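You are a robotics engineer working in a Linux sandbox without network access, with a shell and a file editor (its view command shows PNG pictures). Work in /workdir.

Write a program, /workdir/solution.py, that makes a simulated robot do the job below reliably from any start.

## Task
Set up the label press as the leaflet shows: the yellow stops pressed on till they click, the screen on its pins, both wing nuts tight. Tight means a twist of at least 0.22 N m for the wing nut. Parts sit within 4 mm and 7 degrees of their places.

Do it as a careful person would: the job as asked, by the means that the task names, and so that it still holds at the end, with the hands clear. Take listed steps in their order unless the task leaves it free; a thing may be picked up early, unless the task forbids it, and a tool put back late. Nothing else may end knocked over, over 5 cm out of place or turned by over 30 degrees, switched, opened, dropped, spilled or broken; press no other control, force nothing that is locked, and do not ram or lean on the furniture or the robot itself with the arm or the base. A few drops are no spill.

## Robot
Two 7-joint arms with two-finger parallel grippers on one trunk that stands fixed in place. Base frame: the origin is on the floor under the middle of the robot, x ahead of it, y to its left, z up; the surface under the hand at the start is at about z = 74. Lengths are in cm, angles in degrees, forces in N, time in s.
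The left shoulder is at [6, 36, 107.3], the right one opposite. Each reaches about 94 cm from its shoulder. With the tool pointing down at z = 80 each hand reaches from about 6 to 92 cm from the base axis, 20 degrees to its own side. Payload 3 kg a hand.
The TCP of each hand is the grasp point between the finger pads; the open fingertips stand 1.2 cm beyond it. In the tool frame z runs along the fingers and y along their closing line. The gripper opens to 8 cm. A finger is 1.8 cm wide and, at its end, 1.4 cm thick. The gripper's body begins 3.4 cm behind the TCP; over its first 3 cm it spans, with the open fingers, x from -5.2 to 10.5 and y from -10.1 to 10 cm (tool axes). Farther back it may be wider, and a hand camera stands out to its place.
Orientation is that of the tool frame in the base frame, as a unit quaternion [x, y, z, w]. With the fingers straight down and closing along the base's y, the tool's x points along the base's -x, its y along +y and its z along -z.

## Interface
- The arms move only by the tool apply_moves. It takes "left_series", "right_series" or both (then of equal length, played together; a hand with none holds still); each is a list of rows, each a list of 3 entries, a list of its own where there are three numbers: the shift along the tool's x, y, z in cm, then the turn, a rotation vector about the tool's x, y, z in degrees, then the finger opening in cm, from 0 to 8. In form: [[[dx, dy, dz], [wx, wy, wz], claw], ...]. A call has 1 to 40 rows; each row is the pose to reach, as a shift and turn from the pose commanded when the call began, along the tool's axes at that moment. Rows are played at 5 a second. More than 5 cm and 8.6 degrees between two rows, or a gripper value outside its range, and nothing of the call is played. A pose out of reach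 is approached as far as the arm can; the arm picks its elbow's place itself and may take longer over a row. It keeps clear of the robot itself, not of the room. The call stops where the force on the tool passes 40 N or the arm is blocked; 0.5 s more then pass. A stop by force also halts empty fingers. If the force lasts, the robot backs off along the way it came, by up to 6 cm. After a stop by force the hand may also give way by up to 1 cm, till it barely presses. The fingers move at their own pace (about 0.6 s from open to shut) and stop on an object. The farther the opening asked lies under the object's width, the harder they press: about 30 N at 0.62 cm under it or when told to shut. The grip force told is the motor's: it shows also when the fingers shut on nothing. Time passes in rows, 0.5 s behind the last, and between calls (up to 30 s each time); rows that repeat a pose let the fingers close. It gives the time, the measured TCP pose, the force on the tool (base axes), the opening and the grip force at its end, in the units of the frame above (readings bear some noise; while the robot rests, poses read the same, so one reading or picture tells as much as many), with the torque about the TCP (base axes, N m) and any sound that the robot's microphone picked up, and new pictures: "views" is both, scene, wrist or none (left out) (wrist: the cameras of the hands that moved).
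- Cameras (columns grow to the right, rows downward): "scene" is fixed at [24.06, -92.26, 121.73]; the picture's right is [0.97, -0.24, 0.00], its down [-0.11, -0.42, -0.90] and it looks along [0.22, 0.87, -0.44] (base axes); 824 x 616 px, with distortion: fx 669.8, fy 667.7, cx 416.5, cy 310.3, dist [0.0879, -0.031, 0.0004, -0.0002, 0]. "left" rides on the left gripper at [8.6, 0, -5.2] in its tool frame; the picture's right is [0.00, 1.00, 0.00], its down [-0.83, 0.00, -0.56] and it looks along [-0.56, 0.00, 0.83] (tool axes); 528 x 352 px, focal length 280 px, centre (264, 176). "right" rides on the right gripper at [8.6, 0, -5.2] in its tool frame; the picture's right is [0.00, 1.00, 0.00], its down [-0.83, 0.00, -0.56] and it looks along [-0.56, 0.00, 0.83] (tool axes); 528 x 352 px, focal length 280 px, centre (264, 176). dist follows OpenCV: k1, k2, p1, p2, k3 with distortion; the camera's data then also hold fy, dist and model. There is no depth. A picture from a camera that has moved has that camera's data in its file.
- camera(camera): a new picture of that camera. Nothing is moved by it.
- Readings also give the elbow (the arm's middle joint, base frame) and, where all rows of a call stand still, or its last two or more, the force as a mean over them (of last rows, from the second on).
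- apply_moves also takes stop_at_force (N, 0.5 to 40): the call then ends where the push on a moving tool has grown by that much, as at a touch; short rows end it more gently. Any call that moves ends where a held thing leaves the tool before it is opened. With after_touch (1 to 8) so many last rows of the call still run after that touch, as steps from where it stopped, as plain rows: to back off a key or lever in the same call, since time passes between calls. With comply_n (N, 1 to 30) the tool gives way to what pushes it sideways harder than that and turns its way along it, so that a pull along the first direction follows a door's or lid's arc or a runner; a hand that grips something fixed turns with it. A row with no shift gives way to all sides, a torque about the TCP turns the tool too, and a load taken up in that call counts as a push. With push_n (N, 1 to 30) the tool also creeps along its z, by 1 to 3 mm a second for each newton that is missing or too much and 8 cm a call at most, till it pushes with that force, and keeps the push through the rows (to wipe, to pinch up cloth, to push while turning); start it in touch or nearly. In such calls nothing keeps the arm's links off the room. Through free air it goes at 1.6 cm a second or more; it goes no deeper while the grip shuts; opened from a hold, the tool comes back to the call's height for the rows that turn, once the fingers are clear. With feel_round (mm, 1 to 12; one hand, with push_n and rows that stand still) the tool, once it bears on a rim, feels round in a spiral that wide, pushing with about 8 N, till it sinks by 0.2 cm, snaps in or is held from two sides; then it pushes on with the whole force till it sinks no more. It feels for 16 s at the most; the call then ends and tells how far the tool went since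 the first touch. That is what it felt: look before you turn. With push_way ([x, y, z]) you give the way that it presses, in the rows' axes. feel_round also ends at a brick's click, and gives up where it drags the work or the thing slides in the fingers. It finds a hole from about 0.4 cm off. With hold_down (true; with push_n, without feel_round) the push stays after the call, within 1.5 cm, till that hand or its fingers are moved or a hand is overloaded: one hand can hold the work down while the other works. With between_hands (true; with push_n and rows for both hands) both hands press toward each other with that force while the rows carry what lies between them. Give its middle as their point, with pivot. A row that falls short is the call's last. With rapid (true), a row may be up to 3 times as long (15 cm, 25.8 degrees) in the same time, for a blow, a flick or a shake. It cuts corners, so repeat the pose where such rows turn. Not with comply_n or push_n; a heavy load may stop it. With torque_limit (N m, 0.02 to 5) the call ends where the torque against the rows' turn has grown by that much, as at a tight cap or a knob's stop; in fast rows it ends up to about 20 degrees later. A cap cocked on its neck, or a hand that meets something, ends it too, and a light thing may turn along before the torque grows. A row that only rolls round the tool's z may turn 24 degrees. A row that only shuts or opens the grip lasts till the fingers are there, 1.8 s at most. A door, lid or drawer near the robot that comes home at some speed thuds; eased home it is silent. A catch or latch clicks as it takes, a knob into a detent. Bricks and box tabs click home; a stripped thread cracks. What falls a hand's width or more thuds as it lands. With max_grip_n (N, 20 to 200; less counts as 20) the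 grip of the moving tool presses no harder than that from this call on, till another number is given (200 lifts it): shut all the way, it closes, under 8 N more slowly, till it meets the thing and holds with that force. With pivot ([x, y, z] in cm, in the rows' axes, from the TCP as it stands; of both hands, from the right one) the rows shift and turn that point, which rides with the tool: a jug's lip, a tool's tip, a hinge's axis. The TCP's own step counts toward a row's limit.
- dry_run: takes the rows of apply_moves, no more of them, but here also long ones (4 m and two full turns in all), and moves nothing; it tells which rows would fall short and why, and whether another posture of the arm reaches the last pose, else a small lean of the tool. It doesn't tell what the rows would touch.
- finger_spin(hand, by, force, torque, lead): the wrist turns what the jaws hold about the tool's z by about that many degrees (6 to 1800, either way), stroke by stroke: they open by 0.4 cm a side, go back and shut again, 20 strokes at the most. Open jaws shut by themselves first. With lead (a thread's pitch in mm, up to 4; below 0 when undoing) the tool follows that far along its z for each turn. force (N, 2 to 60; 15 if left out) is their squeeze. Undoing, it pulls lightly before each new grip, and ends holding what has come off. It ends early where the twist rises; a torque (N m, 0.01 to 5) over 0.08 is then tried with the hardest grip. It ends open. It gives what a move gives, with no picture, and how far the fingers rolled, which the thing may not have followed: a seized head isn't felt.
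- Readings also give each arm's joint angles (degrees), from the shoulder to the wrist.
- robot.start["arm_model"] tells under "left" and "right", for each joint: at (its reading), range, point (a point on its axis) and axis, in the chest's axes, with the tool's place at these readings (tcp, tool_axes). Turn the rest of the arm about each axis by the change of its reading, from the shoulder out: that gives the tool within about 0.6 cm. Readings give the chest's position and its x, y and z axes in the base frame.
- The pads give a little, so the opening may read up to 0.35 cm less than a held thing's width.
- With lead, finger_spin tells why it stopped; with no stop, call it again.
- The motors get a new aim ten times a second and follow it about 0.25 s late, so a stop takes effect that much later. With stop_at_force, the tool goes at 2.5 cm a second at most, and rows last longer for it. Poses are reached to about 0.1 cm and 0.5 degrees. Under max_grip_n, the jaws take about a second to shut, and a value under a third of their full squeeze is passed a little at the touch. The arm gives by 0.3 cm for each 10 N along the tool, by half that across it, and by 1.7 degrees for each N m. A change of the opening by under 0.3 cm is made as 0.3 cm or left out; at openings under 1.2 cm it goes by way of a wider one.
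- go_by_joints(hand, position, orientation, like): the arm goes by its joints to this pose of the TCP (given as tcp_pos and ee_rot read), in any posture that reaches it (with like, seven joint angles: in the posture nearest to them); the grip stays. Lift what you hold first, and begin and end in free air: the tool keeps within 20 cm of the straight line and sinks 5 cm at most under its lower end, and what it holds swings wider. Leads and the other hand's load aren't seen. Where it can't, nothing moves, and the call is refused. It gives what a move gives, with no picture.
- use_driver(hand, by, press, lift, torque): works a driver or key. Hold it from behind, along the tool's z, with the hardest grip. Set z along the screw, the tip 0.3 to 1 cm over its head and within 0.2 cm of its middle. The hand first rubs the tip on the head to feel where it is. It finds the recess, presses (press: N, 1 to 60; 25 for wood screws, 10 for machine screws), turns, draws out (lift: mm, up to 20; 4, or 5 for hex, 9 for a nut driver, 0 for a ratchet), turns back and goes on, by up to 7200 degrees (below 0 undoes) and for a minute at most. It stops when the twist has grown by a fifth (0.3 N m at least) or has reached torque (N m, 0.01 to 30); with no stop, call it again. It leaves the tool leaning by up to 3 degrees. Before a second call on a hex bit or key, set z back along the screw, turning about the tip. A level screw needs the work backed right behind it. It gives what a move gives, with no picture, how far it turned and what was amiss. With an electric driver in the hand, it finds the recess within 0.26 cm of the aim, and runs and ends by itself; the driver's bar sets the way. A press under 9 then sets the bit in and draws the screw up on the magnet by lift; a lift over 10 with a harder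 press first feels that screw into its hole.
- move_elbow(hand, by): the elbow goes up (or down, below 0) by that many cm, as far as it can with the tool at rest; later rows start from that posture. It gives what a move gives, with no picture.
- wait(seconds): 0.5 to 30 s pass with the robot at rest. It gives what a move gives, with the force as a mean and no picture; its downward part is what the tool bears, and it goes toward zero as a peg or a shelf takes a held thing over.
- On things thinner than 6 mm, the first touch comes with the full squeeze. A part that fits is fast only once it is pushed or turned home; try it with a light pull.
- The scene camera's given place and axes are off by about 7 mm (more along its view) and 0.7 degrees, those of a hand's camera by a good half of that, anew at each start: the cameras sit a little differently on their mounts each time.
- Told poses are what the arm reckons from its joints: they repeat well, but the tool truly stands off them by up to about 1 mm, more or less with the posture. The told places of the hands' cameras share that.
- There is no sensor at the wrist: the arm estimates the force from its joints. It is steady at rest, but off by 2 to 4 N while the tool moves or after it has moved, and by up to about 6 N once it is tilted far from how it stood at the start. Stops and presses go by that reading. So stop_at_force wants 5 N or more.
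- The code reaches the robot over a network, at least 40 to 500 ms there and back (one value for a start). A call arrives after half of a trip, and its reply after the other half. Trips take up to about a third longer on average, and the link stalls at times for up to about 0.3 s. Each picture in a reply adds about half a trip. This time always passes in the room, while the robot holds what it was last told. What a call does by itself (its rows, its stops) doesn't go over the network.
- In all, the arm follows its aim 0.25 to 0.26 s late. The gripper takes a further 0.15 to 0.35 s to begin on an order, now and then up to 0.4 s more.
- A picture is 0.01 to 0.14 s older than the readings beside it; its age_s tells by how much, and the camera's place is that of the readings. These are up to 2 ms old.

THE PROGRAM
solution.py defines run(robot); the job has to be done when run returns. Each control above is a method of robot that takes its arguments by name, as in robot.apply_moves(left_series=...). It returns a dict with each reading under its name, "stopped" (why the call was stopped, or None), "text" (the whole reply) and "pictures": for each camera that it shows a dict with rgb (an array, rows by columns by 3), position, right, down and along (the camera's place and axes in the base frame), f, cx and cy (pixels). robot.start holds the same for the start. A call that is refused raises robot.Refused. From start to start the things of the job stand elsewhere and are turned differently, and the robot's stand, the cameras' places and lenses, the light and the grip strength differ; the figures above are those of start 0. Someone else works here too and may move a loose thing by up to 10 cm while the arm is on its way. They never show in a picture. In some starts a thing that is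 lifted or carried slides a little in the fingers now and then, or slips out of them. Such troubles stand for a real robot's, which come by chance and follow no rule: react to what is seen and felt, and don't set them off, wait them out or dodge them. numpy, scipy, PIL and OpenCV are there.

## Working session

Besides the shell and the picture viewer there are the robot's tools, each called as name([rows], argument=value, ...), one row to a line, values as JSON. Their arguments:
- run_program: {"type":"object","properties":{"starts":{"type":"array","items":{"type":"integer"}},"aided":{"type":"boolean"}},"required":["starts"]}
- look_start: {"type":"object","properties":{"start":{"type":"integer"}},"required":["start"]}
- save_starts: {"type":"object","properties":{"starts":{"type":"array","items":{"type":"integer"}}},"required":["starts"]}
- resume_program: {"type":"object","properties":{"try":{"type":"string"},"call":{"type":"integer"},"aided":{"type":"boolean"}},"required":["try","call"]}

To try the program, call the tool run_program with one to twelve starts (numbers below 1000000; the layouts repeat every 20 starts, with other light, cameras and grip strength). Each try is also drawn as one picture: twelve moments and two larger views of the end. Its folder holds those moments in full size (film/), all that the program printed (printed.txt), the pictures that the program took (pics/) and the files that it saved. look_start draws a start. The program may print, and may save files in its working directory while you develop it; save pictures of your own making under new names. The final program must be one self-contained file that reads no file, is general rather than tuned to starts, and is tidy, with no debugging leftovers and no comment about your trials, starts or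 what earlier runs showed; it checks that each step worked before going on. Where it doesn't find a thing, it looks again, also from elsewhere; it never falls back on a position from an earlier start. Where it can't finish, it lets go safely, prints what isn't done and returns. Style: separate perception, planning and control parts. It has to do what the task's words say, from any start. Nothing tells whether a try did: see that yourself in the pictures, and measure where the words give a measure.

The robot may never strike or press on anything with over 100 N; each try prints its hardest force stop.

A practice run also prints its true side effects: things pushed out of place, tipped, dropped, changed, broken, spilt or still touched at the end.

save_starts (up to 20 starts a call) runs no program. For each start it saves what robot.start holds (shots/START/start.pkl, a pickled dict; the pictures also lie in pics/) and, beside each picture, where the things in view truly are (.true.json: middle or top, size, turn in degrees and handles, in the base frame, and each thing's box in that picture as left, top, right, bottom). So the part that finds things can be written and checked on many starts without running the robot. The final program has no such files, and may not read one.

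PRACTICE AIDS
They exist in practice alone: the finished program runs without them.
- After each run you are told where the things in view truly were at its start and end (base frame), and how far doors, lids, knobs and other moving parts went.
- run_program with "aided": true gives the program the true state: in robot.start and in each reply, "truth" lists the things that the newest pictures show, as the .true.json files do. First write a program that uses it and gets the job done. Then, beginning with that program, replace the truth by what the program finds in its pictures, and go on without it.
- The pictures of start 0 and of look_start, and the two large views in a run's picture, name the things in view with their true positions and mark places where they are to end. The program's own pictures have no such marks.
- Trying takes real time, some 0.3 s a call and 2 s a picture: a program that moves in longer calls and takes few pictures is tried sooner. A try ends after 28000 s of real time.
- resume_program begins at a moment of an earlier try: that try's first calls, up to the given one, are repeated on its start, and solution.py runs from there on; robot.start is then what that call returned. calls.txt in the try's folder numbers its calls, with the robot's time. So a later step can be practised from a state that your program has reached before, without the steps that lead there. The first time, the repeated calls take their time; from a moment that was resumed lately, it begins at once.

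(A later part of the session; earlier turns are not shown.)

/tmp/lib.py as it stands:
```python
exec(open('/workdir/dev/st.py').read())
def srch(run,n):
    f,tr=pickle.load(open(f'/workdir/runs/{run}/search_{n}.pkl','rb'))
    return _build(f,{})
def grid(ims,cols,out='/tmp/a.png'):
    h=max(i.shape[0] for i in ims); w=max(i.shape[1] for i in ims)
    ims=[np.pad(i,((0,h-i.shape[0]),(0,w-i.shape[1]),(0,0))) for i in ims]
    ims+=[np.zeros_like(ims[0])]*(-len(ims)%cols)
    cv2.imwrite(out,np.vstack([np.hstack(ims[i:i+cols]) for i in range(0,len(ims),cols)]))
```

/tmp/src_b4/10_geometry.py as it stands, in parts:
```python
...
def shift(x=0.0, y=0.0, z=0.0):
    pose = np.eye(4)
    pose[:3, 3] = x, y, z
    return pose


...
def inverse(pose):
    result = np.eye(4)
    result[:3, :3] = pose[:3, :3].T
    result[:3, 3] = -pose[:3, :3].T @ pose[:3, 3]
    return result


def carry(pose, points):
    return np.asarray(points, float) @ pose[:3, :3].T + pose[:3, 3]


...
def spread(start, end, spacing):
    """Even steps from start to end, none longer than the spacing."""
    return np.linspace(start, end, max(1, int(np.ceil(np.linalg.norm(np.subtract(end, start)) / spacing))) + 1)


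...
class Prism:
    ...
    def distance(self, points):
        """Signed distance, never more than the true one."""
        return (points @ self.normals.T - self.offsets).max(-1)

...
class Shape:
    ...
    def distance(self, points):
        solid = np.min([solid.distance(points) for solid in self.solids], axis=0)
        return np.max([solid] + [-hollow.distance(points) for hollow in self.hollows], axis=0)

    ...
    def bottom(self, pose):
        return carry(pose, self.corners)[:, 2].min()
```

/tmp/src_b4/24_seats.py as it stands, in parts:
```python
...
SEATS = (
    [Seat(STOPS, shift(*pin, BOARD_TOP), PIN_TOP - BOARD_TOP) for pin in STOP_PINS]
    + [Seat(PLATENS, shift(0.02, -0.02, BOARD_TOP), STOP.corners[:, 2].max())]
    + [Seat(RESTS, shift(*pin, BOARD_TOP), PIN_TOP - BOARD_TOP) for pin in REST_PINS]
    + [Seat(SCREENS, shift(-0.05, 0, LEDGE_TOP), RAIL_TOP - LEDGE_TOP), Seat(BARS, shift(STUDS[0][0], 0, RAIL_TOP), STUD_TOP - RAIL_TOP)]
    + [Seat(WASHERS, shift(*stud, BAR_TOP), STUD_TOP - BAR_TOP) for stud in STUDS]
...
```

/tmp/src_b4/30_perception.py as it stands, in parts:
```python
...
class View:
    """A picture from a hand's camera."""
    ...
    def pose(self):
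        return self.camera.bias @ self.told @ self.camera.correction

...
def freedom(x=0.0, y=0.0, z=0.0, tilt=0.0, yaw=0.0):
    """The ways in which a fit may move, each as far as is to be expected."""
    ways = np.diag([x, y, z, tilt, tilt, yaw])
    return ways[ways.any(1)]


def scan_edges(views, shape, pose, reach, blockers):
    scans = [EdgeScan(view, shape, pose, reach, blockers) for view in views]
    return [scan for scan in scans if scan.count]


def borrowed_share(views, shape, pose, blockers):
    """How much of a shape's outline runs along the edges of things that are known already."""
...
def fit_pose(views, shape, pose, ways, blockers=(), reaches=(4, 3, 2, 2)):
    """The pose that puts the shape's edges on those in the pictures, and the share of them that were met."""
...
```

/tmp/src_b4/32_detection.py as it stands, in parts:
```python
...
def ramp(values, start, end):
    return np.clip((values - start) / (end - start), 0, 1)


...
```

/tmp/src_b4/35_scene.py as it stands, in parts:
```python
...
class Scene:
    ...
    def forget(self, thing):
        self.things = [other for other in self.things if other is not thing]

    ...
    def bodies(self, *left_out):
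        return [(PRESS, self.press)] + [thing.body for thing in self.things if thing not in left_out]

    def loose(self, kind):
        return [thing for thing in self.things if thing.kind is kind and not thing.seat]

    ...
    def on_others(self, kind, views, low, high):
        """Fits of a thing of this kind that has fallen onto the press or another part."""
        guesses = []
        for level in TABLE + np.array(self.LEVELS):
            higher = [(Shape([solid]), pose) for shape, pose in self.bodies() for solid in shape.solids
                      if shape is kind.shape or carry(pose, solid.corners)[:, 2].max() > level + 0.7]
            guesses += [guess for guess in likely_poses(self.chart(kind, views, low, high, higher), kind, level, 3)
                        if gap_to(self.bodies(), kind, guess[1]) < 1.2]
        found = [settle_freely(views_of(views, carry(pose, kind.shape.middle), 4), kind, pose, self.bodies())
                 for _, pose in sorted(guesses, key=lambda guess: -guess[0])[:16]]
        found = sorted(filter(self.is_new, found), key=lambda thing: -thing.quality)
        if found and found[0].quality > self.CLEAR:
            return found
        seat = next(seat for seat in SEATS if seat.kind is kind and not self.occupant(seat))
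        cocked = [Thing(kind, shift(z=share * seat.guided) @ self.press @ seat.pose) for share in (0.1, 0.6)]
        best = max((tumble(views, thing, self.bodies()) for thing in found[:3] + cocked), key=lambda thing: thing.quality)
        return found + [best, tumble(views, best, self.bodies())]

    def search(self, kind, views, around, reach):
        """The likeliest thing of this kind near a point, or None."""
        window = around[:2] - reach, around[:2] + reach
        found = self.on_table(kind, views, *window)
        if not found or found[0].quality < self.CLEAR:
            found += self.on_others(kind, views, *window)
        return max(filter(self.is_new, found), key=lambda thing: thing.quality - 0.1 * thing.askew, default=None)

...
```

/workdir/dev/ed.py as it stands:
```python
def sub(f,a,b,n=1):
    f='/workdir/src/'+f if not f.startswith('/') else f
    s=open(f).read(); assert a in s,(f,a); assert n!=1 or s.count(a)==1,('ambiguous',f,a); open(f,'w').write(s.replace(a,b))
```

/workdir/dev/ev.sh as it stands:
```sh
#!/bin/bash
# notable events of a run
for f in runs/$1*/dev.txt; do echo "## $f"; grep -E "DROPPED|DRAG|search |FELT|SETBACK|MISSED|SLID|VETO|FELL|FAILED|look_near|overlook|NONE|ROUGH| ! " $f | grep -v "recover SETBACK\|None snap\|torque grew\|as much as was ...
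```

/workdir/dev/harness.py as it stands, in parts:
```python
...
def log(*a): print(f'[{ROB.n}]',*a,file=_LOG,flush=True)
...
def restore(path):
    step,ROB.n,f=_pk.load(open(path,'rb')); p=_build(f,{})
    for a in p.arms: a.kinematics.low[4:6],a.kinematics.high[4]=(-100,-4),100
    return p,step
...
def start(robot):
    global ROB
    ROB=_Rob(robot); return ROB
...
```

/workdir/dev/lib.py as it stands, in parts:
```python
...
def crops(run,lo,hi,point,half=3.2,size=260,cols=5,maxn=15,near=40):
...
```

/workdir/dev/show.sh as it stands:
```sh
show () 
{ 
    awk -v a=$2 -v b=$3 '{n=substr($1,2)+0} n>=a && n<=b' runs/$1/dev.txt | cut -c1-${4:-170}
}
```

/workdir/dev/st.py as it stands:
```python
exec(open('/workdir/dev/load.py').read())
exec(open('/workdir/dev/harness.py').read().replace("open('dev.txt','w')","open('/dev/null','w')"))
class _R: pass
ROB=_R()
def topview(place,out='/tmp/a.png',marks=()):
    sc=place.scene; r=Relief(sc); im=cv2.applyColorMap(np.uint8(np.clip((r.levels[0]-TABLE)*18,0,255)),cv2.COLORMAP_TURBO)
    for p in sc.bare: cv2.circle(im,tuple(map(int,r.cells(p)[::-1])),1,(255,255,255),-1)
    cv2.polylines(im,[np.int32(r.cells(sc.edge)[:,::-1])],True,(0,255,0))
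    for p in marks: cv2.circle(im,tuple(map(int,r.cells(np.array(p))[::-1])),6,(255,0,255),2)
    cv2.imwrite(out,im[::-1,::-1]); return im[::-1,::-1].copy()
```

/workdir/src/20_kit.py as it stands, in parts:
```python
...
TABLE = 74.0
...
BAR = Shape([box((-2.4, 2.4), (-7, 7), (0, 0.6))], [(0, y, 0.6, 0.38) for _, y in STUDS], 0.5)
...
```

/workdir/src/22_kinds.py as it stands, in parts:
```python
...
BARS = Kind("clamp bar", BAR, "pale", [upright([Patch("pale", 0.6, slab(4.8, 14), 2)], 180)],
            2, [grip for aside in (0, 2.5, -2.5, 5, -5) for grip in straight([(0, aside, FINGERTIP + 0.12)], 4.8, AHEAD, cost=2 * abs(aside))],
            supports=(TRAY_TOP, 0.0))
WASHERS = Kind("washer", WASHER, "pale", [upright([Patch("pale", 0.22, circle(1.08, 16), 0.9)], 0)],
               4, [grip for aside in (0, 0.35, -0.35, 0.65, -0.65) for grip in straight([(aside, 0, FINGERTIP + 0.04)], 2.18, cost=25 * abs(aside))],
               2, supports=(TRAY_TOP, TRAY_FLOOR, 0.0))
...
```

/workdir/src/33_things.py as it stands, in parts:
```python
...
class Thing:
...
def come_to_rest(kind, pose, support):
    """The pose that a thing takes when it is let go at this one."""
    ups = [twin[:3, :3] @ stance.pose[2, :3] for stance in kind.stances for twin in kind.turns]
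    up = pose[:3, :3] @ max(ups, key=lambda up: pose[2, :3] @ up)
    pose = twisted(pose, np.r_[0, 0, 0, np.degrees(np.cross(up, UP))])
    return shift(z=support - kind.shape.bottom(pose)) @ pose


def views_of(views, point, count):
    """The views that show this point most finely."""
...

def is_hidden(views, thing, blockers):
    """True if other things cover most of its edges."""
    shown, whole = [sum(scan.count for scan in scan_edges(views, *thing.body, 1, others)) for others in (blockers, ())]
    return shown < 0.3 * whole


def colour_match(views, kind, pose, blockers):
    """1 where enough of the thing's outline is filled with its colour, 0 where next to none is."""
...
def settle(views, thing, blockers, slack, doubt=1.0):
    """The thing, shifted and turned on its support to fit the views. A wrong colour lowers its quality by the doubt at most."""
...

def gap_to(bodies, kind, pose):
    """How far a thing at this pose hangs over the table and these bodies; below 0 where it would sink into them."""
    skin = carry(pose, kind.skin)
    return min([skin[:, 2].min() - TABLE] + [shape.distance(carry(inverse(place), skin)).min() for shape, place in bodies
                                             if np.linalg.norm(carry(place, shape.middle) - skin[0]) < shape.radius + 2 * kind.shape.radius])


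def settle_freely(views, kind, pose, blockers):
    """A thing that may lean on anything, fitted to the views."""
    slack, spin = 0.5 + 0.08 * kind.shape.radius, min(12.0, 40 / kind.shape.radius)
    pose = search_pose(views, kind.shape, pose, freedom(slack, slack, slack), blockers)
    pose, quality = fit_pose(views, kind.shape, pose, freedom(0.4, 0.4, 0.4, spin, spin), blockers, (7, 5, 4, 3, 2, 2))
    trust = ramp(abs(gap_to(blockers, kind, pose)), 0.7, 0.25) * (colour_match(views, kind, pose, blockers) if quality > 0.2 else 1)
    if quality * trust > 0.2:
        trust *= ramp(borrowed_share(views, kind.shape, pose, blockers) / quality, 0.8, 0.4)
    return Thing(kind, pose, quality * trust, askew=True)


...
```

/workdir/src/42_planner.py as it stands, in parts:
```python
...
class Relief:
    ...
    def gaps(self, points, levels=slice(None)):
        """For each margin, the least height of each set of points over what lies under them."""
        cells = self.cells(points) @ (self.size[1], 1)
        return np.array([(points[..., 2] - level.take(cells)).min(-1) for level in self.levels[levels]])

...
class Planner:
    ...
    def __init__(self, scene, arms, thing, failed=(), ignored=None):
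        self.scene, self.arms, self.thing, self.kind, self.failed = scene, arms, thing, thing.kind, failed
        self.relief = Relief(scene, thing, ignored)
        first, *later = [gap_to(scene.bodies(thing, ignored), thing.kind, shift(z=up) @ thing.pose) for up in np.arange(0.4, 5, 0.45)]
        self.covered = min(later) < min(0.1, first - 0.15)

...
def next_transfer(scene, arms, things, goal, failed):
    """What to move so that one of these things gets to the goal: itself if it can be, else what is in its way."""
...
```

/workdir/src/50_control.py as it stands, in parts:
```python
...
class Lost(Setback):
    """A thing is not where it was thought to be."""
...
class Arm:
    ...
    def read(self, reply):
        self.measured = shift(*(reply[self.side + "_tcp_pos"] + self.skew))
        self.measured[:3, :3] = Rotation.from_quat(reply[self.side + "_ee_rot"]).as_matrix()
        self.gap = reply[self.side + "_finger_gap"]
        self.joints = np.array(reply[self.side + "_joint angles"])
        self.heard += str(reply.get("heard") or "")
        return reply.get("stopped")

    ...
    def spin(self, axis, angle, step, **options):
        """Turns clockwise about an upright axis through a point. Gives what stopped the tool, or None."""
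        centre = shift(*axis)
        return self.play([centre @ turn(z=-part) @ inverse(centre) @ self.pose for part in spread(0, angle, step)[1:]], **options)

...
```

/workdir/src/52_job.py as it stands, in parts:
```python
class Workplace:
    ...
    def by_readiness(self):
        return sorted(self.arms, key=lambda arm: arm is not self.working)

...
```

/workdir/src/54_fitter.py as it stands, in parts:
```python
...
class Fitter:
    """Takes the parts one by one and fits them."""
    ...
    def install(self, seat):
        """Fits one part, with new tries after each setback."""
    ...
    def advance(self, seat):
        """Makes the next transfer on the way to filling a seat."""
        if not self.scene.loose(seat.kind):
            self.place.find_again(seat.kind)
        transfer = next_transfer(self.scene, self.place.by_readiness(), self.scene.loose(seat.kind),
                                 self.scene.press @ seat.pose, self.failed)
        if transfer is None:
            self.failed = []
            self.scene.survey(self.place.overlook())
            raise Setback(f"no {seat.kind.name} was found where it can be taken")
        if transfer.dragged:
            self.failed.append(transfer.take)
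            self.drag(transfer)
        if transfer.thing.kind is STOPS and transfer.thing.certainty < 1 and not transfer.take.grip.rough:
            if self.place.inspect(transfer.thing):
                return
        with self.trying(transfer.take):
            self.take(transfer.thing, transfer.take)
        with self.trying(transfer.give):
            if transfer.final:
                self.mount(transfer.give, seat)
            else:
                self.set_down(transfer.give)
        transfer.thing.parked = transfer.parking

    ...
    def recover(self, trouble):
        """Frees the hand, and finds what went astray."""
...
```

```bash
cd /workdir; . dev/show.sh; grep -n "checkpoint" runs/041_start41/dev.txt | tr '\n' ' '; echo; show 041_start41 300 700 190 | grep -v "advance SET\|t: " | tail -62; for s in 42 43 44 45; do dev/ev.sh 041_start$s 150 10; done
```

```text
4:[54] == checkpoint step 0 28:[102] == checkpoint step 1 54:[151] == checkpoint step 2 79:[198] == checkpoint step 3 97:[233] == checkpoint step 4 106:[252] == checkpoint step 5 114:[271] == checkpoint step 6 123:[291] == checkpoint step 7 131:[309] == checkpoint step 8 150:[348] == checkpoint step 9 
[305] lower 8.0 short 0.05 miss [0.04 0.01] F [-0.9 -1.6  1.1]
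[309] confirm True  [(0.66, array([0.04, 0.02]))]
[309] == checkpoint step 8
[309] next_transfer washer   right [ 67.4 -42.8  76.4] yaw -88 pitch 0 c1 -> [66.9  2.  81.6] yaw 0 pitch 0 c1 FINAL
[311] recheck washer q 0.70 cert 0.0 [ 67.4  -43.    75.31] None
[314] lower 8.0 short 0.30 miss [ 0.03 -0.03] F [-3.3  0.2  6.5]
[316] set_opening 0.0 gap 2.0 grip 42.0
[317] take in hand off nominal [ 0.03 -0.   -0.13]
[318]   ! apply_moves stopped in row 19 (right hand): the held thing left the tool; the commanded pose is now the measured one 
[318] right FELL SHORT at [66.9  1.7 87.2] yaw -1 pitch -0 goal [66.9  2.  87.4] yaw 0 pitch -0 21 joints [ 46.  44. -19.  85.  16.  54.  24.] [32. 42. -0. 85. -0. 52. 33.]
[319] mount SETBACK the washer is not where it was
[329] look_near washer [66.89  1.69 75.  ] True [array([ 67.06, -37.44,  75.31]), array([65.54,  2.95, 80.13])]
[329] next_transfer washer   right [ 67.1 -37.4  76.4] yaw 2 pitch 0 c0 -> [66.9  2.  81.6] yaw 90 pitch 0 c1 FINAL
[331] recheck washer q 0.70 cert 0.0 [ 67.07 -37.52  75.31] None
[335] lower 8.0 short 0.34 miss [-0.05  0.03] F [-0.6 -1.   1.2]
[337] set_opening 0.0 gap 2.07 grip 41.9
[338] take in hand off nominal [-0.07  0.   -0.13]
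[344] lower 8.0 short 0.11 miss [ 0.03 -0.02] F [ 0.6 -0.3  0.4]
[348] confirm True  [(0.65, array([-0.02,  0.  ]))]
[348] == checkpoint step 9
[348] next_transfer washer  ROUGH left [64.9  3.6 81.1] yaw -45 pitch 0 c22 -> [58.7 32.2 75.3] yaw 75 pitch 0 c11 
[351] recheck washer q 0.38 cert 0.0 [65.54  2.95 80.13] None
[354] lower 8.0 short 0.37 miss [ 0.03 -0.04] F [-2.7 -0.6  7.4]
[356]   ! apply_moves stopped in row 1 (left hand): the force on the tool passed its limit at 42 N (the readings are from after the stop); the commanded 
[356] set_opening 0.0 gap 0.0 grip 32.4
[359] take SETBACK the washer is not where it was
[365] cramped UNWIND left [65.1 -6.  89.6] yaw -80 pitch -8 [  2.  49.  42.  87. -32.  52. -29.] [ 34.  39.   1.  89.   6.  47. -50.]
[371] look_near washer [65.55  2.94 80.12] False []
[396] overlook
[404] look_near washer [56.9 -3.  76. ] True [array([68.19, -9.08, 80.11])]
[404] next_transfer washer  ROUGH right [ 68.8 -10.1  80.9] yaw -60 pitch 0 c27 -> [ 57.5 -24.   75.3] yaw 60 pitch 0 c16 
[406] recheck washer q 0.58 cert 0.0 [68.19 -9.08 80.11] None
[410] lower 8.0 short 0.51 miss [0.   0.01] F [ 2.7 -2.4  0.8]
[412] set_opening 0.0 gap 0.0 grip 32.3
[415] take SETBACK the washer is not where it was
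[421] look_near washer [68.2  -9.08 80.08] True [array([68.49, -8.95, 79.95])]
[421] next_transfer NONE
[423] cramped UNWIND right [ 40.  -56.  102.4] yaw -20 pitch 22 [ 18. -14. -45. 134. -12.  78.   0.] [-29. -10.  -0. 135.  -3.  77.  -8.]
[436] cramped UNWIND left [ 42.  58. 103.] yaw -0 pitch -0 [  7. -24. -37. 145. -17.  56. -18.] [-31. -19.   0. 146.  -0.  54. -31.]
[450] overlook
[475] overlook
[479] cramped UNWIND right [ 54.9 -14.5  94.9] yaw 80 pitch -8 [-22.   8.  44. 132.   2.  38. -60.] [ 21.   6.   1. 132.  11.  38. -66.]
[487] look_near washer [56.9 -3.  76. ] False []
[493] look_near washer [73.9 -3.  76. ] True [array([ 81.91, -16.59,  74.72])]
[493] next_transfer NONE
[518] overlook
[518] cramped UNWIND left [ 64.    8.  102.6] yaw 20 pitch 15 [-7. 31. 38. 88. -7. 77. 50.] [22. 26.  1. 88. 10. 77. 40.]
[545] overlook
[553] look_near washer [56.9 -3.  76. ] True [array([68.37, -8.69, 79.92])]
[553] next_transfer NONE
[563] cramped UNWIND right [ 40.   -8.  102.6] yaw 0 pitch 22 [-15.  -7.  48. 129.  17.  76.  25.] [ 34.  -5.   0. 129.  13.  74.  29.]
[580] overlook
[605] overlook
[615] look_near washer [56.9 -3.  76. ] False []
[625] look_near washer [73.9 -3.  76. ] False []
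[625] next_transfer NONE
[627] cramped UNWIND right [ 40.3 -56.  102.6] yaw -20 pitch 22 [ 24. -16. -50. 134. -14.  79.   2.] [-29. -10.  -0. 134.  -4.  77.  -7.]
[640] cramped UNWIND left [ 42.  58. 103.] yaw -0 pitch -0 [  7. -23. -37. 144. -17.  56. -18.] [-31. -19.   0. 145.  -0.  54. -31.]
[654] overlook
[654] FAILED no washer was found where it can be taken
[656] END cpu 457
## runs/041_start42/dev.txt
[29] overlook
[496]   ! apply_moves stopped in row 1 (right hand): the held thing left the tool; the commanded pose is now the measured one 
## runs/041_start43/dev.txt
[29] overlook
[134]   ! apply_moves stopped in row 3 (left hand): it sank and bears again, or is held from two sides; the commanded pose is now the measured one 
[134] enter FELT [ 0.18 -0.03]
[134] insert MISSED
[138]   ! apply_moves stopped in row 3 (left hand): it sank and bears again, or is held from two sides; the commanded pose is now the measured one sna
[138] enter FELT [ 0.16 -0.03]
[138] insert MISSED
[138] mount SETBACK the yellow stop does not go into its place
[139]   ! apply_moves None pop
[431]   ! apply_moves stopped in row 1 (right hand): the held thing left the tool; the commanded pose is now the measured one 
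## runs/041_start44/dev.txt
[29] overlook
[79] take SETBACK the yellow stop is not where it was
[83] look_near yellow stop [ 70.1  -32.16  74.95] True [array([ 58.01, -19.17,  74.68]), array([ 63.74, -36.83,  74.68]), array([ 75.94, -32.74,  75.0
[147] next_transfer yellow stop  ROUGH right [ 59.  -19.   75.3] yaw 0 pitch -0 c18 -> [ 64.7 -31.4  75.3] yaw 30 pitch -0 c14 
[428] next_transfer wing nut  ROUGH right [ 44.9 -25.5  75.5] yaw -90 pitch 22 c15 -> [ 66.5 -46.   75.5] yaw 30 pitch 22 c9 
[447] recheck SETBACK the wing nut is not where it was
[447] take SETBACK the wing nut is not where it was
[453] look_near wing nut [ 65.77 -46.1   74.75] True [array([ 66.32, -46.56,  74.75])]
[535]   ! apply_moves stopped in row 1 (right hand): the held thing left the tool; the commanded pose is now the measured one 
[638] has_slid SLID
## runs/041_start45/dev.txt
[29] overlook
[210]   ! apply_moves stopped in row 5 (left hand): the held thing left the tool; the commanded pose is now the measured one 
[210] left FELL SHORT at [69.  46.9 84.8] yaw -43 pitch 0 goal [42.   2.  84.6] yaw -0 pitch 0 26 joints [-19.  33.  10. 107.  -8.  41. -48.] [-10.  3
[211] mount SETBACK the platen is not where it was
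[215] look_near platen [68.99 46.95 75.  ] True [array([68.63, 46.91, 75.  ])]
[224] has_slid SLID
[224] mount SETBACK the platen has slid in the fingers
[555]   ! apply_moves stopped in row 1 (left hand): the held thing left the tool; the commanded pose is now the measured one 
[567]   ! apply_moves stopped in row 20 (left hand): the held thing left the tool; the commanded pose is now the measured one thud
[567] left FELL SHORT at [54.  19.3 85.1] yaw -0 pitch 0 goal [58.6  2.  88.4] yaw 0 pitch -0 28 joints [ 36.  16. -16. 136.   9.  29.  13.] [ 19.  15
```

```bash
cd /workdir; cat > /tmp/c1.py <<'E'
exec(open('/workdir/dev/lib.py').read())
crops('041_start41',345,470,(67,-.2,80.5),half=5,size=300,cols=5,maxn=15)
E
python3 /tmp/c1.py
```

```text
(no output)
```

View /tmp/a.png

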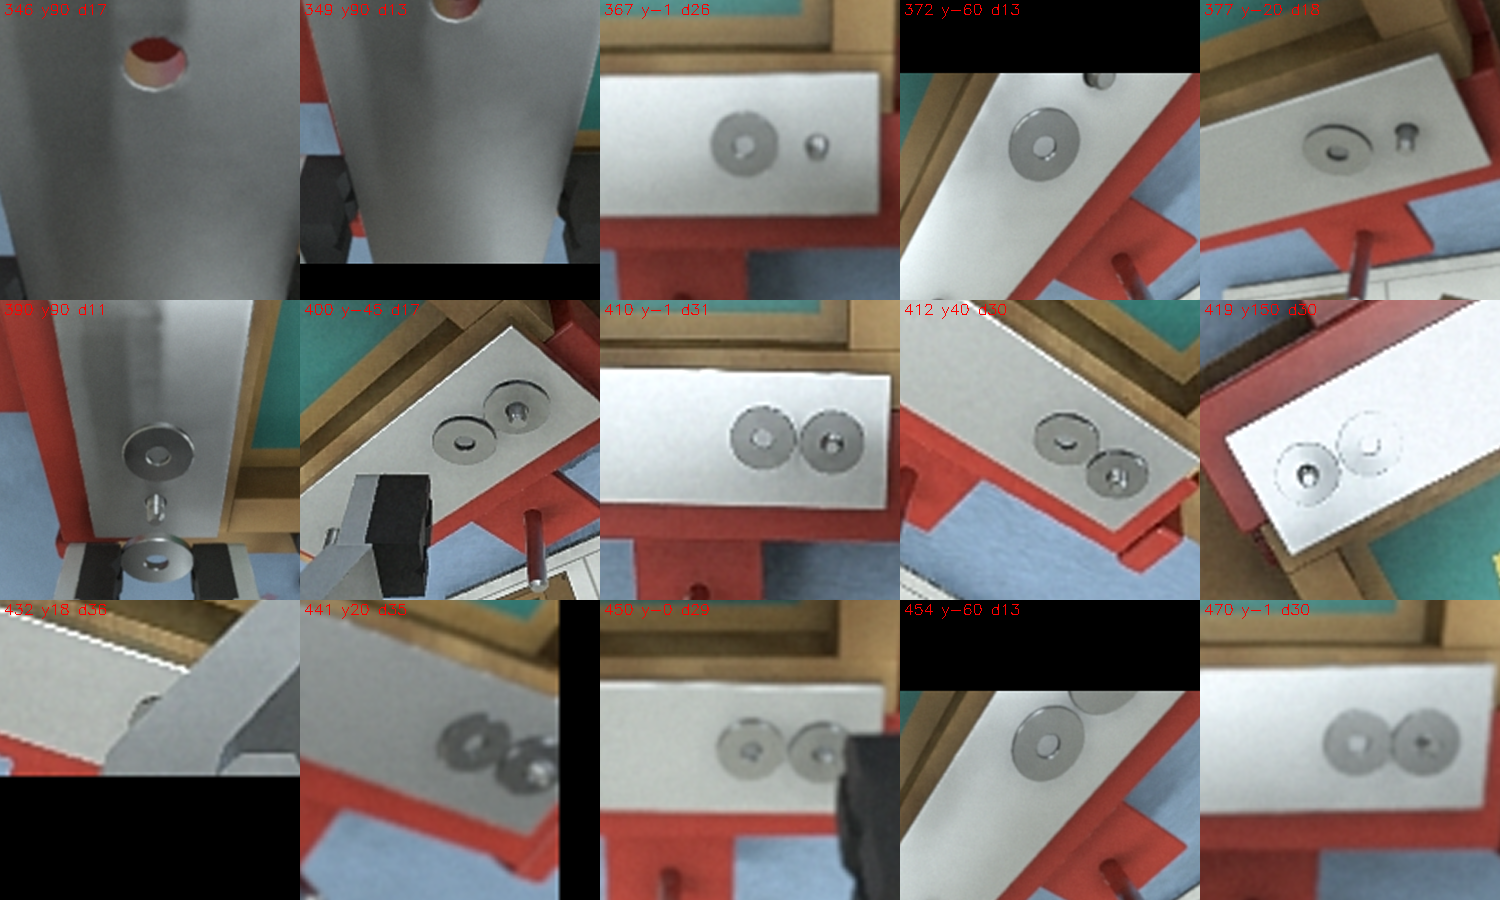

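```bash
cd /workdir; grep -n "gap_to" src/*.py dev/*.py | cut -c1-150; cat > /tmp/e3.py <<'E'
exec(open('/workdir/dev/ed.py').read())
sub('33_things.py','''def gap_to(bodies, kind, pose):
    """How far a thing at this pose hangs over the table and these bodies; below 0 where it would sink into them."""
    skin = carry(pose, kind.skin)
    return min([skin[:, 2].min() - TABLE] + [shape.distance(carry(inverse(place), skin)).min() for shape, place in bodies
                                             if np.linalg.norm(carry(place, shape.middle) - skin[0]) < shape.radius + 2 * kind.shape.radius])
''','''def gaps_to(bodies, kind, pose):
    """How far each point of a thing at this pose hangs over the table and these bodies; below 0 where it would sink into them."""
    skin = carry(pose, kind.skin)
    near = [(shape, place) for shape, place in bodies
            if np.linalg.norm(carry(place, shape.middle) - skin[0]) < shape.radius + 2 * kind.shape.radius]
    return np.min([skin[:, 2] - TABLE] + [shape.distance(carry(inverse(place), skin)) for shape, place in near], axis=0)
''')
sub('33_things.py','''    trust = ramp(abs(gap_to(blockers, kind, pose)), 0.7, 0.25) * (colour_match(views, kind, pose, blockers) if quality > 0.2 else 1)
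''','''    gaps = gaps_to(blockers, kind, pose)
    trust = ramp(abs(gaps.min()), 0.7, 0.25) * ramp(np.mean(gaps < -0.1), 0.6, 0.35)
    trust *= colour_match(views, kind, pose, blockers) if quality > 0.2 else 1
''')
sub('35_scene.py','''if gap_to(self.bodies(), kind, guess[1]) < 1.2]''','''if gaps_to(self.bodies(), kind, guess[1]).min() < 1.2]''')
sub('42_planner.py','''        first, *later = [gap_to(scene.bodies(thing, ignored), thing.kind, shift(z=up) @ thing.pose) for up in np.arange(0.4, 5, 0.45)]
''','''        first, *later = [gaps_to(scene.bodies(thing, ignored), thing.kind, shift(z=up) @ thing.pose).min() for up in np.arange(0.4, 5, 0.45)]
''')
sub('35_scene.py','''    def search(self, kind, views, around, reach):''','''    def on_bar(self, views):
        """Fits of a washer all over the clamp bar, where its colour does not stand out."""
        spots = [carry(thing.pose, (x, y, BAR.corners[:, 2].max())) for thing in self.things if thing.kind is BARS
                 for x in (-1.7, 0, 1.7) for y in spread(-6.4, 6.4, 1.6)]
        found = [settle(views_of(views, spot, 4), Thing(WASHERS, shift(*spot)), self.bodies(), 0.9) for spot in spots]
        return [settle_freely(views_of(views, thing.middle, 4), WASHERS, thing.pose, self.bodies())
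                for thing in sorted(filter(self.is_new, found), key=lambda thing: -thing.quality)[:3]]

    def search(self, kind, views, around, reach):''')
sub('35_scene.py','''            found += self.on_others(kind, views, *window)
''','''            found += self.on_others(kind, views, *window) + (self.on_bar(views) if kind is WASHERS else [])
''')
sub('54_fitter.py','''        transfer = next_transfer(self.scene, self.place.by_readiness(), self.scene.loose(seat.kind),
                                 self.scene.press @ seat.pose, self.failed)
''','''        things = [thing for thing in self.scene.loose(seat.kind) if thing.askew] or self.scene.loose(seat.kind)
        transfer = next_transfer(self.scene, self.place.by_readiness(), things, self.scene.press @ seat.pose, self.failed)
''')
sub('54_fitter.py','''"""Makes the next transfer on the way to filling a seat."""''','''"""Makes the next transfer on the way to filling a seat. A part that has fallen onto something is cleared first."""''')
E
python3 /tmp/e3.py
cat >> dev/lib.py <<'E'
def picviews(run,place,lo,hi,opening=None):
    out=[]
    for f in sorted(glob.glob(f'/workdir/runs/{run}/pics/*.png'),key=lambda f:int(os.path.basename(f).split('_')[0])):
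        n=int(os.path.basename(f).split('_')[0])
        if lo<=n<=hi and 'scene' not in f:
            arm=place.arms['right' in f]; v=View(pic(f[:-4]),arm.camera,arm.gap if opening is None else opening); v.n=n; out.append(v)
    return out
E
cat > /tmp/c2.py <<'E'
exec(open('/workdir/dev/lib.py').read())
place,_=restore('/workdir/runs/041_start41/state_348.pkl'); sc=place.scene
sc.forget(sc.loose(WASHERS)[0])
for lo,hi,op in ((365,378,0),(408,420,3),(448,456,3),(455,475,3)):
    vs=picviews('041_start41',place,lo,hi,op); print([v.n for v in vs])
    for k in range(2,min(len(vs),5)+1):
        t0=time.time(); t=sc.search(WASHERS,vs[:k],np.array([66.9,1.7,75]),16); print(k,t and (t.middle,round(t.quality,2),t.askew),round(time.time()-t0,1))
E
python3 /tmp/c2.py
```

```text
src/33_things.py:80:def gap_to(bodies, kind, pose):
src/33_things.py:92:    trust = ramp(abs(gap_to(blockers, kind, pose)), 0.7, 0.25) * (colour_match(views, kind, pose, blockers) if quality > 0.2 else 
src/35_scene.py:124:                        if gap_to(self.bodies(), kind, guess[1]) < 1.2]
src/42_planner.py:163:        first, *later = [gap_to(scene.bodies(thing, ignored), thing.kind, shift(z=up) @ thing.pose) for up in np.arange(0.4, 5, 
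[367, 370, 372, 374, 377]
2 (array([68.38, -8.96, 80.11]), np.float64(0.31), True) 7.2
3 (array([66.84, -0.36, 80.49]), np.float64(0.79), True) 9.2
4 (array([66.83, -0.37, 80.5 ]), np.float64(0.78), True) 12.1
5 (array([66.83, -0.36, 80.5 ]), np.float64(0.74), True) 12.9
[410, 412, 415, 419]
2 (array([66.8 , -0.35, 80.49]), np.float64(0.83), True) 10.0
3 (array([66.87, -0.36, 80.45]), np.float64(0.82), True) 10.2
4 (array([66.89, -0.38, 80.4 ]), np.float64(0.66), True) 15.9
[448, 450, 452, 454, 456]
2 (array([66.85, -0.3 , 80.4 ]), np.float64(0.63), True) 5.3
3 (array([66.84, -0.3 , 80.39]), np.float64(0.53), True) 7.4
4 (array([66.82, -0.32, 80.43]), np.float64(0.6), True) 10.8
5 (array([66.78, -0.34, 80.61]), np.float64(0.66), True) 16.0
[456, 459, 461, 470, 472, 474]
2 (array([68.3 ,  2.71, 79.89]), np.float64(0.6), True) 1.2
3 (array([68.3 ,  2.71, 79.89]), np.float64(0.6), True) 1.5
4 (array([66.87, -0.29, 80.59]), np.float64(0.67), True) 2.2
5 (array([66.87, -0.27, 80.49]), np.float64(0.65), True) 11.8
```

```bash
cd /workdir; cat > /tmp/e4.py <<'E'
exec(open('/workdir/dev/ed.py').read())
sub('33_things.py','''def is_hidden(views, thing, blockers):
    """True if other things cover most of its edges."""
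    shown, whole = [sum(scan.count for scan in scan_edges(views, *thing.body, 1, others)) for others in (blockers, ())]
    return shown < 0.3 * whole
''','''def open_share(views, shape, pose, blockers):
    """How much of a shape's outline is not covered by other things."""
    shown, whole = [sum(scan.count for scan in scan_edges(views, shape, pose, 1, others)) for others in (blockers, ())]
    return shown / whole if whole else 1.0


def is_hidden(views, thing, blockers):
    return open_share(views, *thing.body, blockers) < 0.3
''')
sub('33_things.py','''        trust *= ramp(borrowed_share(views, kind.shape, pose, blockers) / quality, 0.8, 0.4)
''','''        trust *= ramp(borrowed_share(views, kind.shape, pose, blockers) / quality, 0.8, 0.4)
        trust *= ramp(open_share(views, kind.shape, pose, blockers), 0.1, 0.3)
''')
E
cat > /tmp/c3.py <<'E'
exec(open('/workdir/dev/lib.py').read())
place,_=restore('/workdir/runs/041_start41/state_348.pkl'); sc=place.scene
sc.forget(sc.loose(WASHERS)[0])
for lo,hi,op in ((365,371,0),(408,413,3),(448,453,3),(455,460,3)):
    vs=picviews('041_start41',place,lo,hi,op)
    t=sc.search(WASHERS,vs,np.array([66.9,1.7,75]),16); print(t and (t.middle,round(t.quality,2),t.askew))
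    if t: g=gaps_to(sc.bodies(),WASHERS,t.pose); print('  ',[sum(s.count for s in scan_edges(vs,*t.body,1,o)) for o in (sc.bodies(),())],np.percentile(g,[0,25,50,75,100]),t.pose[2,:3])
E
python3 /tmp/c3.py; python3 /tmp/e4.py; python3 /tmp/c3.py
```

```text
(array([68.38, -8.96, 80.11]), np.float64(0.31), True)
   [50, 165] [-0.3  -0.17 -0.07  0.01  0.3 ] [ 0.42 -0.17  0.89]
(array([66.8 , -0.35, 80.49]), np.float64(0.83), True)
   [131, 163] [-0.15 -0.02  0.09  0.19  0.32] [0.11 0.04 0.99]
(array([66.84, -0.3 , 80.39]), np.float64(0.53), True)
   [168, 252] [-0.25 -0.12 -0.01  0.09  0.22] [0.07 0.09 0.99]
(array([68.3 ,  2.71, 79.89]), np.float64(0.6), True)
   [12, 84] [-0.22 -0.2  -0.07  0.02  0.1 ] [-0.01  0.01  1.  ]
(array([68.25, -9.61, 80.48]), np.float64(0.29), True)
   [116, 168] [-0.3  -0.13  0.08  0.38  0.77] [ 0.07 -0.55  0.83]
(array([66.8 , -0.35, 80.49]), np.float64(0.83), True)
   [131, 163] [-0.15 -0.02  0.09  0.19  0.32] [0.11 0.04 0.99]
(array([66.84, -0.3 , 80.39]), np.float64(0.53), True)
   [168, 252] [-0.25 -0.12 -0.01  0.09  0.22] [0.07 0.09 0.99]
(array([68.23, -9.07, 80.06]), np.float64(0.34), True)
   [50, 167] [-0.3  -0.17 -0.08  0.01  0.26] [ 0.43 -0.17  0.89]
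```

```bash
cd /workdir; cat > /tmp/e5.py <<'E'
exec(open('/workdir/dev/ed.py').read())
sub('33_things.py','''ramp(np.mean(gaps < -0.1), 0.6, 0.35)''','''ramp(np.mean(gaps < -0.05), 0.65, 0.4)''')
sub('33_things.py','''    gaps = gaps_to(blockers, kind, pose)
''','''    if quality > 0.3:
        flat = come_to_rest(kind, pose, kind.shape.bottom(pose))
        flat, flat_quality = fit_pose(views, kind.shape, flat, freedom(0.3, 0.3, 0.3, yaw=kind.spin(flat)), blockers)
        pose, quality = (flat, flat_quality) if flat_quality > quality - 0.04 else (pose, quality)
    gaps = gaps_to(blockers, kind, pose)
''')
sub('33_things.py','''"""A thing that may lean on anything, fitted to the views."""''','''"""A thing that may lie or lean on anything, fitted to the views. The fit is doubted where it floats, sinks in or is hardly seen."""''')
E
python3 /tmp/e5.py; python3 /tmp/c3.py; cat dev/bench.py; time python3 dev/bench.py | tail -22
```

```text
(array([68.25, -9.61, 80.48]), np.float64(0.29), True)
   [116, 168] [-0.3  -0.13  0.08  0.38  0.77] [ 0.07 -0.55  0.83]
(array([66.8 , -0.35, 80.49]), np.float64(0.83), True)
   [131, 163] [-0.15 -0.02  0.09  0.19  0.32] [0.11 0.04 0.99]
(array([66.84, -0.3 , 80.39]), np.float64(0.53), True)
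   [168, 252] [-0.25 -0.12 -0.01  0.09  0.22] [0.07 0.09 0.99]
(array([66.85, -8.04, 80.94]), np.float64(0.2), True)
   [163, 165] [-0.18  0.11  0.32  0.55  0.77] [0.15 0.54 0.82]
import os; os.environ['OMP_NUM_THREADS']=os.environ['OPENBLAS_NUM_THREADS']='1'
exec(open('/workdir/dev/lib.py').read())
cv2.setNumThreads(1)
from multiprocessing import Pool
def one(a):
    run,n=a
    f,tr=pickle.load(open(f'/workdir/runs/{run}/search_{n}.pkl','rb'))
    sc,kind,views,around,r0=_build(f,{})
    t0=time.time(); r=sc.search(kind,views,around,16); dt=time.time()-t0
    C=np.array([t['centre'] for t in tr])
    if run=='031_start27':
        C=np.array([r0.middle])
        if n>1180: C=carry(sc.press,[(-1.3,-12.5,5.6)])
        if 110<n<120: C=carry(sc.press,[(3.2,8.5,2.2)])
        if 890<n<916: C=np.array([srch(run,915)[4].middle])
    def d(r): return (r.quality,np.linalg.norm(C-r.middle,axis=1).min()) if r else (0,99)
    inwin=(np.abs(C[:,:2]-around[:2])<16).all(1).any()
    return run,n,kind.name,len(views),d(r0),d(r),inwin,dt
cases=[]
for run in sorted(os.path.basename(p) for p in glob.glob('/workdir/runs/*') if glob.glob(p+'/search_*.pkl')):
    ns=sorted(int(f.split('_')[-1][:-4]) for f in glob.glob(f'/workdir/runs/{run}/search_*.pkl'))
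    cases+=[(run,n) for n in ns if not(run=='031_start25' and 625<n<750) and not (run=='031_start27' and n>1280)]
if len(sys.argv)>1 and sys.argv[1]!='-': cases=[c for c in cases if str(c[1]) in sys.argv[1].split(',')]
R=Pool(2).map(one,cases,1)
pickle.dump(R,open('/tmp/bench.pkl','wb'))
good=lambda x,name:x[1]<(1.2 if name in('squeegee','screen','clamp bar') else .8) and x[0]>.3
for run,n,name,nv,a,b,inwin,dt in R:
    if not good(b,name) or b[0]<.55 or len(sys.argv)>1: print(run[-2:],n,name[-5:],nv,'was q%.2f d%.1f'%a,'now q%.2f d%.1f'%b,'' if inwin else 'outside','OK' if good(b,name) else 'FALSE' if b[0]>.3 else '-')
print('good',sum(good(r[5],r[2]) for r in R),'was',sum(good(r[4],r[2]) for r in R),'false',sum(r[5][0]>.3 and not good(r[5],r[2]) for r in R),'of',len(R),'time',np.mean([r[-1] for r in R]))
25 1159 g nut 2 was q0.34 d25.4 now q0.43 d25.4 outside FALSE
25 1163 g nut 3 was q0.73 d23.5 now q0.29 d26.4 outside -
27 111  stop 2 was q0.38 d17.2 now q0.19 d4.8 outside -
27 115  stop 3 was q0.31 d17.5 now q0.20 d17.4 outside -
27 117  stop 4 was q0.25 d17.3 now q0.20 d17.3 outside -
27 119  stop 5 was q0.25 d17.4 now q0.19 d4.6 outside -
27 895 g nut 3 was q0.23 d0.9 now q0.35 d1.3  FALSE
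27 897 g nut 4 was q0.55 d10.5 now q0.47 d0.9  FALSE
good 100 was 69 false 3 of 108 time 7.085876153575049
real	6m33.293s
user	12m39.752s
sys	0m0.894s
```

```bash
cd /workdir; cat > /tmp/e6.py <<'E'
exec(open('/workdir/dev/ed.py').read())
sub('33_things.py','''flat_quality > quality - 0.04 else''','''flat_quality > quality - 0.2 / kind.shape.radius else''')
E
python3 /tmp/e6.py; python3 /tmp/c3.py; cat > dev/x_lost.py <<'E'
def run(robot):
    robot=start(robot)
    place,first=restore(open('/workdir/dev/resume.txt').read().strip())
    f=Fitter(place); ROB.cap=ROB.n+130
    t=place.scene.loose(SEATS[first].kind)[0]; f.recover(Lost(t))
    try: f.install(SEATS[first]); print('done')
    except Setback as e: log('FAILED',e)
    except KeyboardInterrupt: print('cap')
E
echo /workdir/runs/041_start41/state_348.pkl > dev/resume.txt; python3 dev/build.py dev/harness.py dev/x_lost.py
```

```text
(array([68.25, -9.61, 80.48]), np.float64(0.29), True)
   [116, 168] [-0.3  -0.13  0.08  0.38  0.77] [ 0.07 -0.55  0.83]
(array([66.87, -8.76, 80.73]), np.float64(0.2), True)
   [164, 166] [-0.21  0.21  0.23  0.43  0.45] [-0.01 -0.01  1.  ]
(array([66.84, -0.3 , 80.39]), np.float64(0.53), True)
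   [168, 252] [-0.25 -0.12 -0.01  0.09  0.22] [0.07 0.09 0.99]
(array([68.31,  2.84, 80.16]), np.float64(0.35), True)
   [38, 92] [-0.29 -0.13 -0.03  0.07  0.37] [0.   0.48 0.88]
```

resume_program(try="041_start41", call=348)

```text
start 41: the program ran to its end; ended at 1384 s after 102 calls; force stops 0; side effects: none; picture: runs/042_start41/film.png
truly, at the start (base frame, cm): white platen middle [71.8, 43.1, 75.0], turned -44.0 degrees; rubber screen rest middle [43.3, -3.4, 75.1], turned -133.0 degrees; rubber screen rest middle [53.3, -24.0, 75.1], turned -176.0 degrees; printing screen middle [70.0, 24.1, 75.0], turned -1.0 degrees; clamp bar middle [67.9, -26.2, 75.5], turned -86.0 degrees; thick washer middle [67.1, -37.5, 75.3], turned -86.0 degrees; counterweight middle [53.5, 17.7, 74.6], turned -113.0 degrees; thick washer middle [67.5, -42.9, 75.3], turned -86.0 degrees; counterweight middle [57.7, 44.4, 74.6], turned -177.0 degrees; squeegee middle [69.2, -55.5, 77.0], turned 178.0 degrees; ink pot middle [54.3, 25.6, 76.8], turned -98.0 degrees; yellow lay stop middle [45.2, -33.5, 74.7], turned -156.0 degrees; yellow lay stop middle [44.4, -17.1, 74.7], turned 33.0 degrees; yellow lay stop middle [42.8, -26.8, 74.7], turned -58.0 degrees; wing nut middle [77.3, -22.9, 74.7], turned 178.0 degrees; wing nut middle [44.9, -46.7, 74.7], turned 53.0 degrees
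truly, at the end (base frame, cm): rubber screen rest middle [49.0, 2.1, 76.6], turned -134.0 degrees; rubber screen rest middle [49.0, -8.0, 76.6], turned -179.0 degrees; printing screen middle [57.1, -3.0, 78.8], turned -90.0 degrees; clamp bar middle [66.9, -3.1, 80.1], turned -90.0 degrees; thick washer middle [66.9, 2.0, 80.5], turned 1.0 degrees; counterweight middle [53.5, 17.7, 74.6], turned -113.0 degrees; thick washer middle [67.0, -8.0, 80.5], turned 85.0 degrees; counterweight middle [57.7, 44.4, 74.6], turned -177.0 degrees; squeegee middle [69.2, -55.5, 77.0], turned 178.0 degrees; ink pot middle [54.3, 25.6, 76.8], turned -98.0 degrees; wing nut middle [77.3, -22.9, 74.7], turned 178.0 degrees; wing nut middle [44.9, -46.7, 74.7], turned 53.0 degrees; hinged press rail middle [68.6, -3.0, 78.5], turned to -0.0 degrees (shut 0.0, open 35.0); ribbed rest middle [68.2, -31.6, 74.6], turned -87.0 degrees; label press leaflet middle [92.9, 2.5, 87.3], turned -97.0 degrees; slotted block middle [57.5, -41.5, 75.5], turned -90.0 degrees
truly, parts that move: hinged press rail turns from 0 (shut) to 35 (open) degrees: -0 at the start, -0 to -0 on the way, -0 at the end
done
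```

```bash
cd /workdir; cat runs/042_start41/dev.txt | cut -c1-170; . dev/show.sh; show 041_start43 125 165 170 | grep -v "advance SET"
```

```text
[358] look_near washer [65.54  2.95 80.13] False []
[360] cramped UNWIND right [ 40.2 -56.  102.2] yaw 20 pitch 22 [ 30. -21. -51. 138. -30.  77. -24.] [-24. -14.  -0. 140. -16.  71. -37.]
[383] cramped UNWIND left [ 40.1   8.  102.6] yaw 20 pitch 22 [-16. -11.  47. 132.  26.  72.  38.] [ 32.  -7.   1. 133.  19.  69.  44.]
[387] overlook
[393] look_near washer [56.9 -3.  76. ] True [array([66.78, -0.39, 80.41])]
[393] next_transfer washer DRAG TOUCH left [67.8  4.5 82. ] yaw -0 pitch 0 c28 -> [65.9 -0.1 82. ] yaw -0 pitch 0 c28 
[401] advance SETBACK the washer is not where it was
[407] look_near washer [65.82 -2.7  80.41] True [array([65.07, -4.73, 80.51])]
[407] next_transfer washer   right [65.1 -4.7 81.6] yaw 90 pitch -0 c0 -> [ 76.9 -31.   75.2] yaw -0 pitch 0 c1 
[410] recheck SETBACK the washer is not where it was
[410] take SETBACK the washer is not where it was
[410] advance SETBACK the washer is not where it was
[416] look_near washer [65.07 -4.73 80.51] True [array([65.06, -4.69, 80.55])]
[416] next_transfer washer   left [65.1 -4.7 81.7] yaw -90 pitch -0 c1 -> [62.9 19.  75.2] yaw -0 pitch 0 c0 
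[419] recheck washer q 0.86 cert 0.0 [65.09 -4.73 80.55] None
[423] lower 8.0 short 0.41 miss [ 0.09 -0.01] F [ 0.6 -0.4  7.9]
[425] set_opening 0.0 gap 2.07 grip 41.9
[426] take in hand off nominal [-0.05 -0.   -0.02]
[428] lower 8.0 short 0.13 miss [ 0.02 -0.04] F [-0.7 -0.3  5.3]
[431] next_transfer washer   left [63.  19.  75.2] yaw -0 pitch 0 c0 -> [66.9 -8.  81.6] yaw 0 pitch 0 c3 FINAL
[433] recheck washer q 0.96 cert 0.0 [62.86 18.9  74.11] None
[437] lower 8.0 short 0.45 miss [-0.01  0.01] F [ 0.8 -1.2  2.3]
[439] set_opening 0.0 gap 2.07 grip 42.4
[440] take in hand off nominal [-0.01  0.    0.  ]
[446] lower 8.0 short -0.01 miss [0.02 0.06] F [-0.4 -0.7  1.1]
[450] confirm True  [(0.84, array([0.02, 0.02]))]
[125] set_opening 0.0 gap 1.3 grip 37.1
[126] take in hand off nominal [-0.01  0.    0.03]
[133] lower 8.0 short 0.87 miss [ 0.06 -0.02] F [1.3 1.9 2.1]
[134]   ! apply_moves stopped in row 3 (left hand): it sank and bears again, or is held from two sides; the commanded pose is now the measured one 
[134] enter FELT [ 0.18 -0.03]
[134] insert MISSED
[137] lower 8.0 short 0.87 miss [ 0.1  -0.02] F [ 1.9 -0.3  2.2]
[138]   ! apply_moves stopped in row 3 (left hand): it sank and bears again, or is held from two sides; the commanded pose is now the measured one snap
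[138] enter FELT [ 0.16 -0.03]
[138] insert MISSED
[138] mount SETBACK the yellow stop does not go into its place
[139]   ! apply_moves None pop
[141] lower 8.0 short 0.88 miss [0.03 0.06] F [1.2 0.5 2.3]
[144] next_transfer yellow stop   right [64.   8.  75.9] yaw -0 pitch -0 c2 -> [39.   5.7 77.4] yaw -30 pitch 0 c1 FINAL
[146] recheck yellow stop q 0.64 cert 2.5 [63.93  7.97 75.09] None
[149] recheck yellow stop q 0.78 cert 5.0 [63.99  8.   75.09] None
[152] lower 8.0 short -0.00 miss [0.04 0.02] F [1.3 1.  1.4]
[153] set_opening 0.0 gap 1.28 grip 37.5
[154] take in hand off nominal [ 0.02  0.   -0.02]
[160] lower 8.0 short 0.15 miss [0.04 0.01] F [-1.9  0.7  4.2]
[161]   ! apply_moves stopped in row 16 (right hand): the force on the tool changed by as much as was asked; the commanded pose now lies on the row's li snap
[161] lower 28 short 1.34 miss [0.04 0.02] F [-0.4  2.  -1. ]
[164] == checkpoint step 2
[164] next_transfer yellow stop   right [ 62.9 -50.4  75.3] yaw 147 pitch 0 c5 -> [ 64.  -14.   75.3] yaw -0 pitch 0 c3 
```

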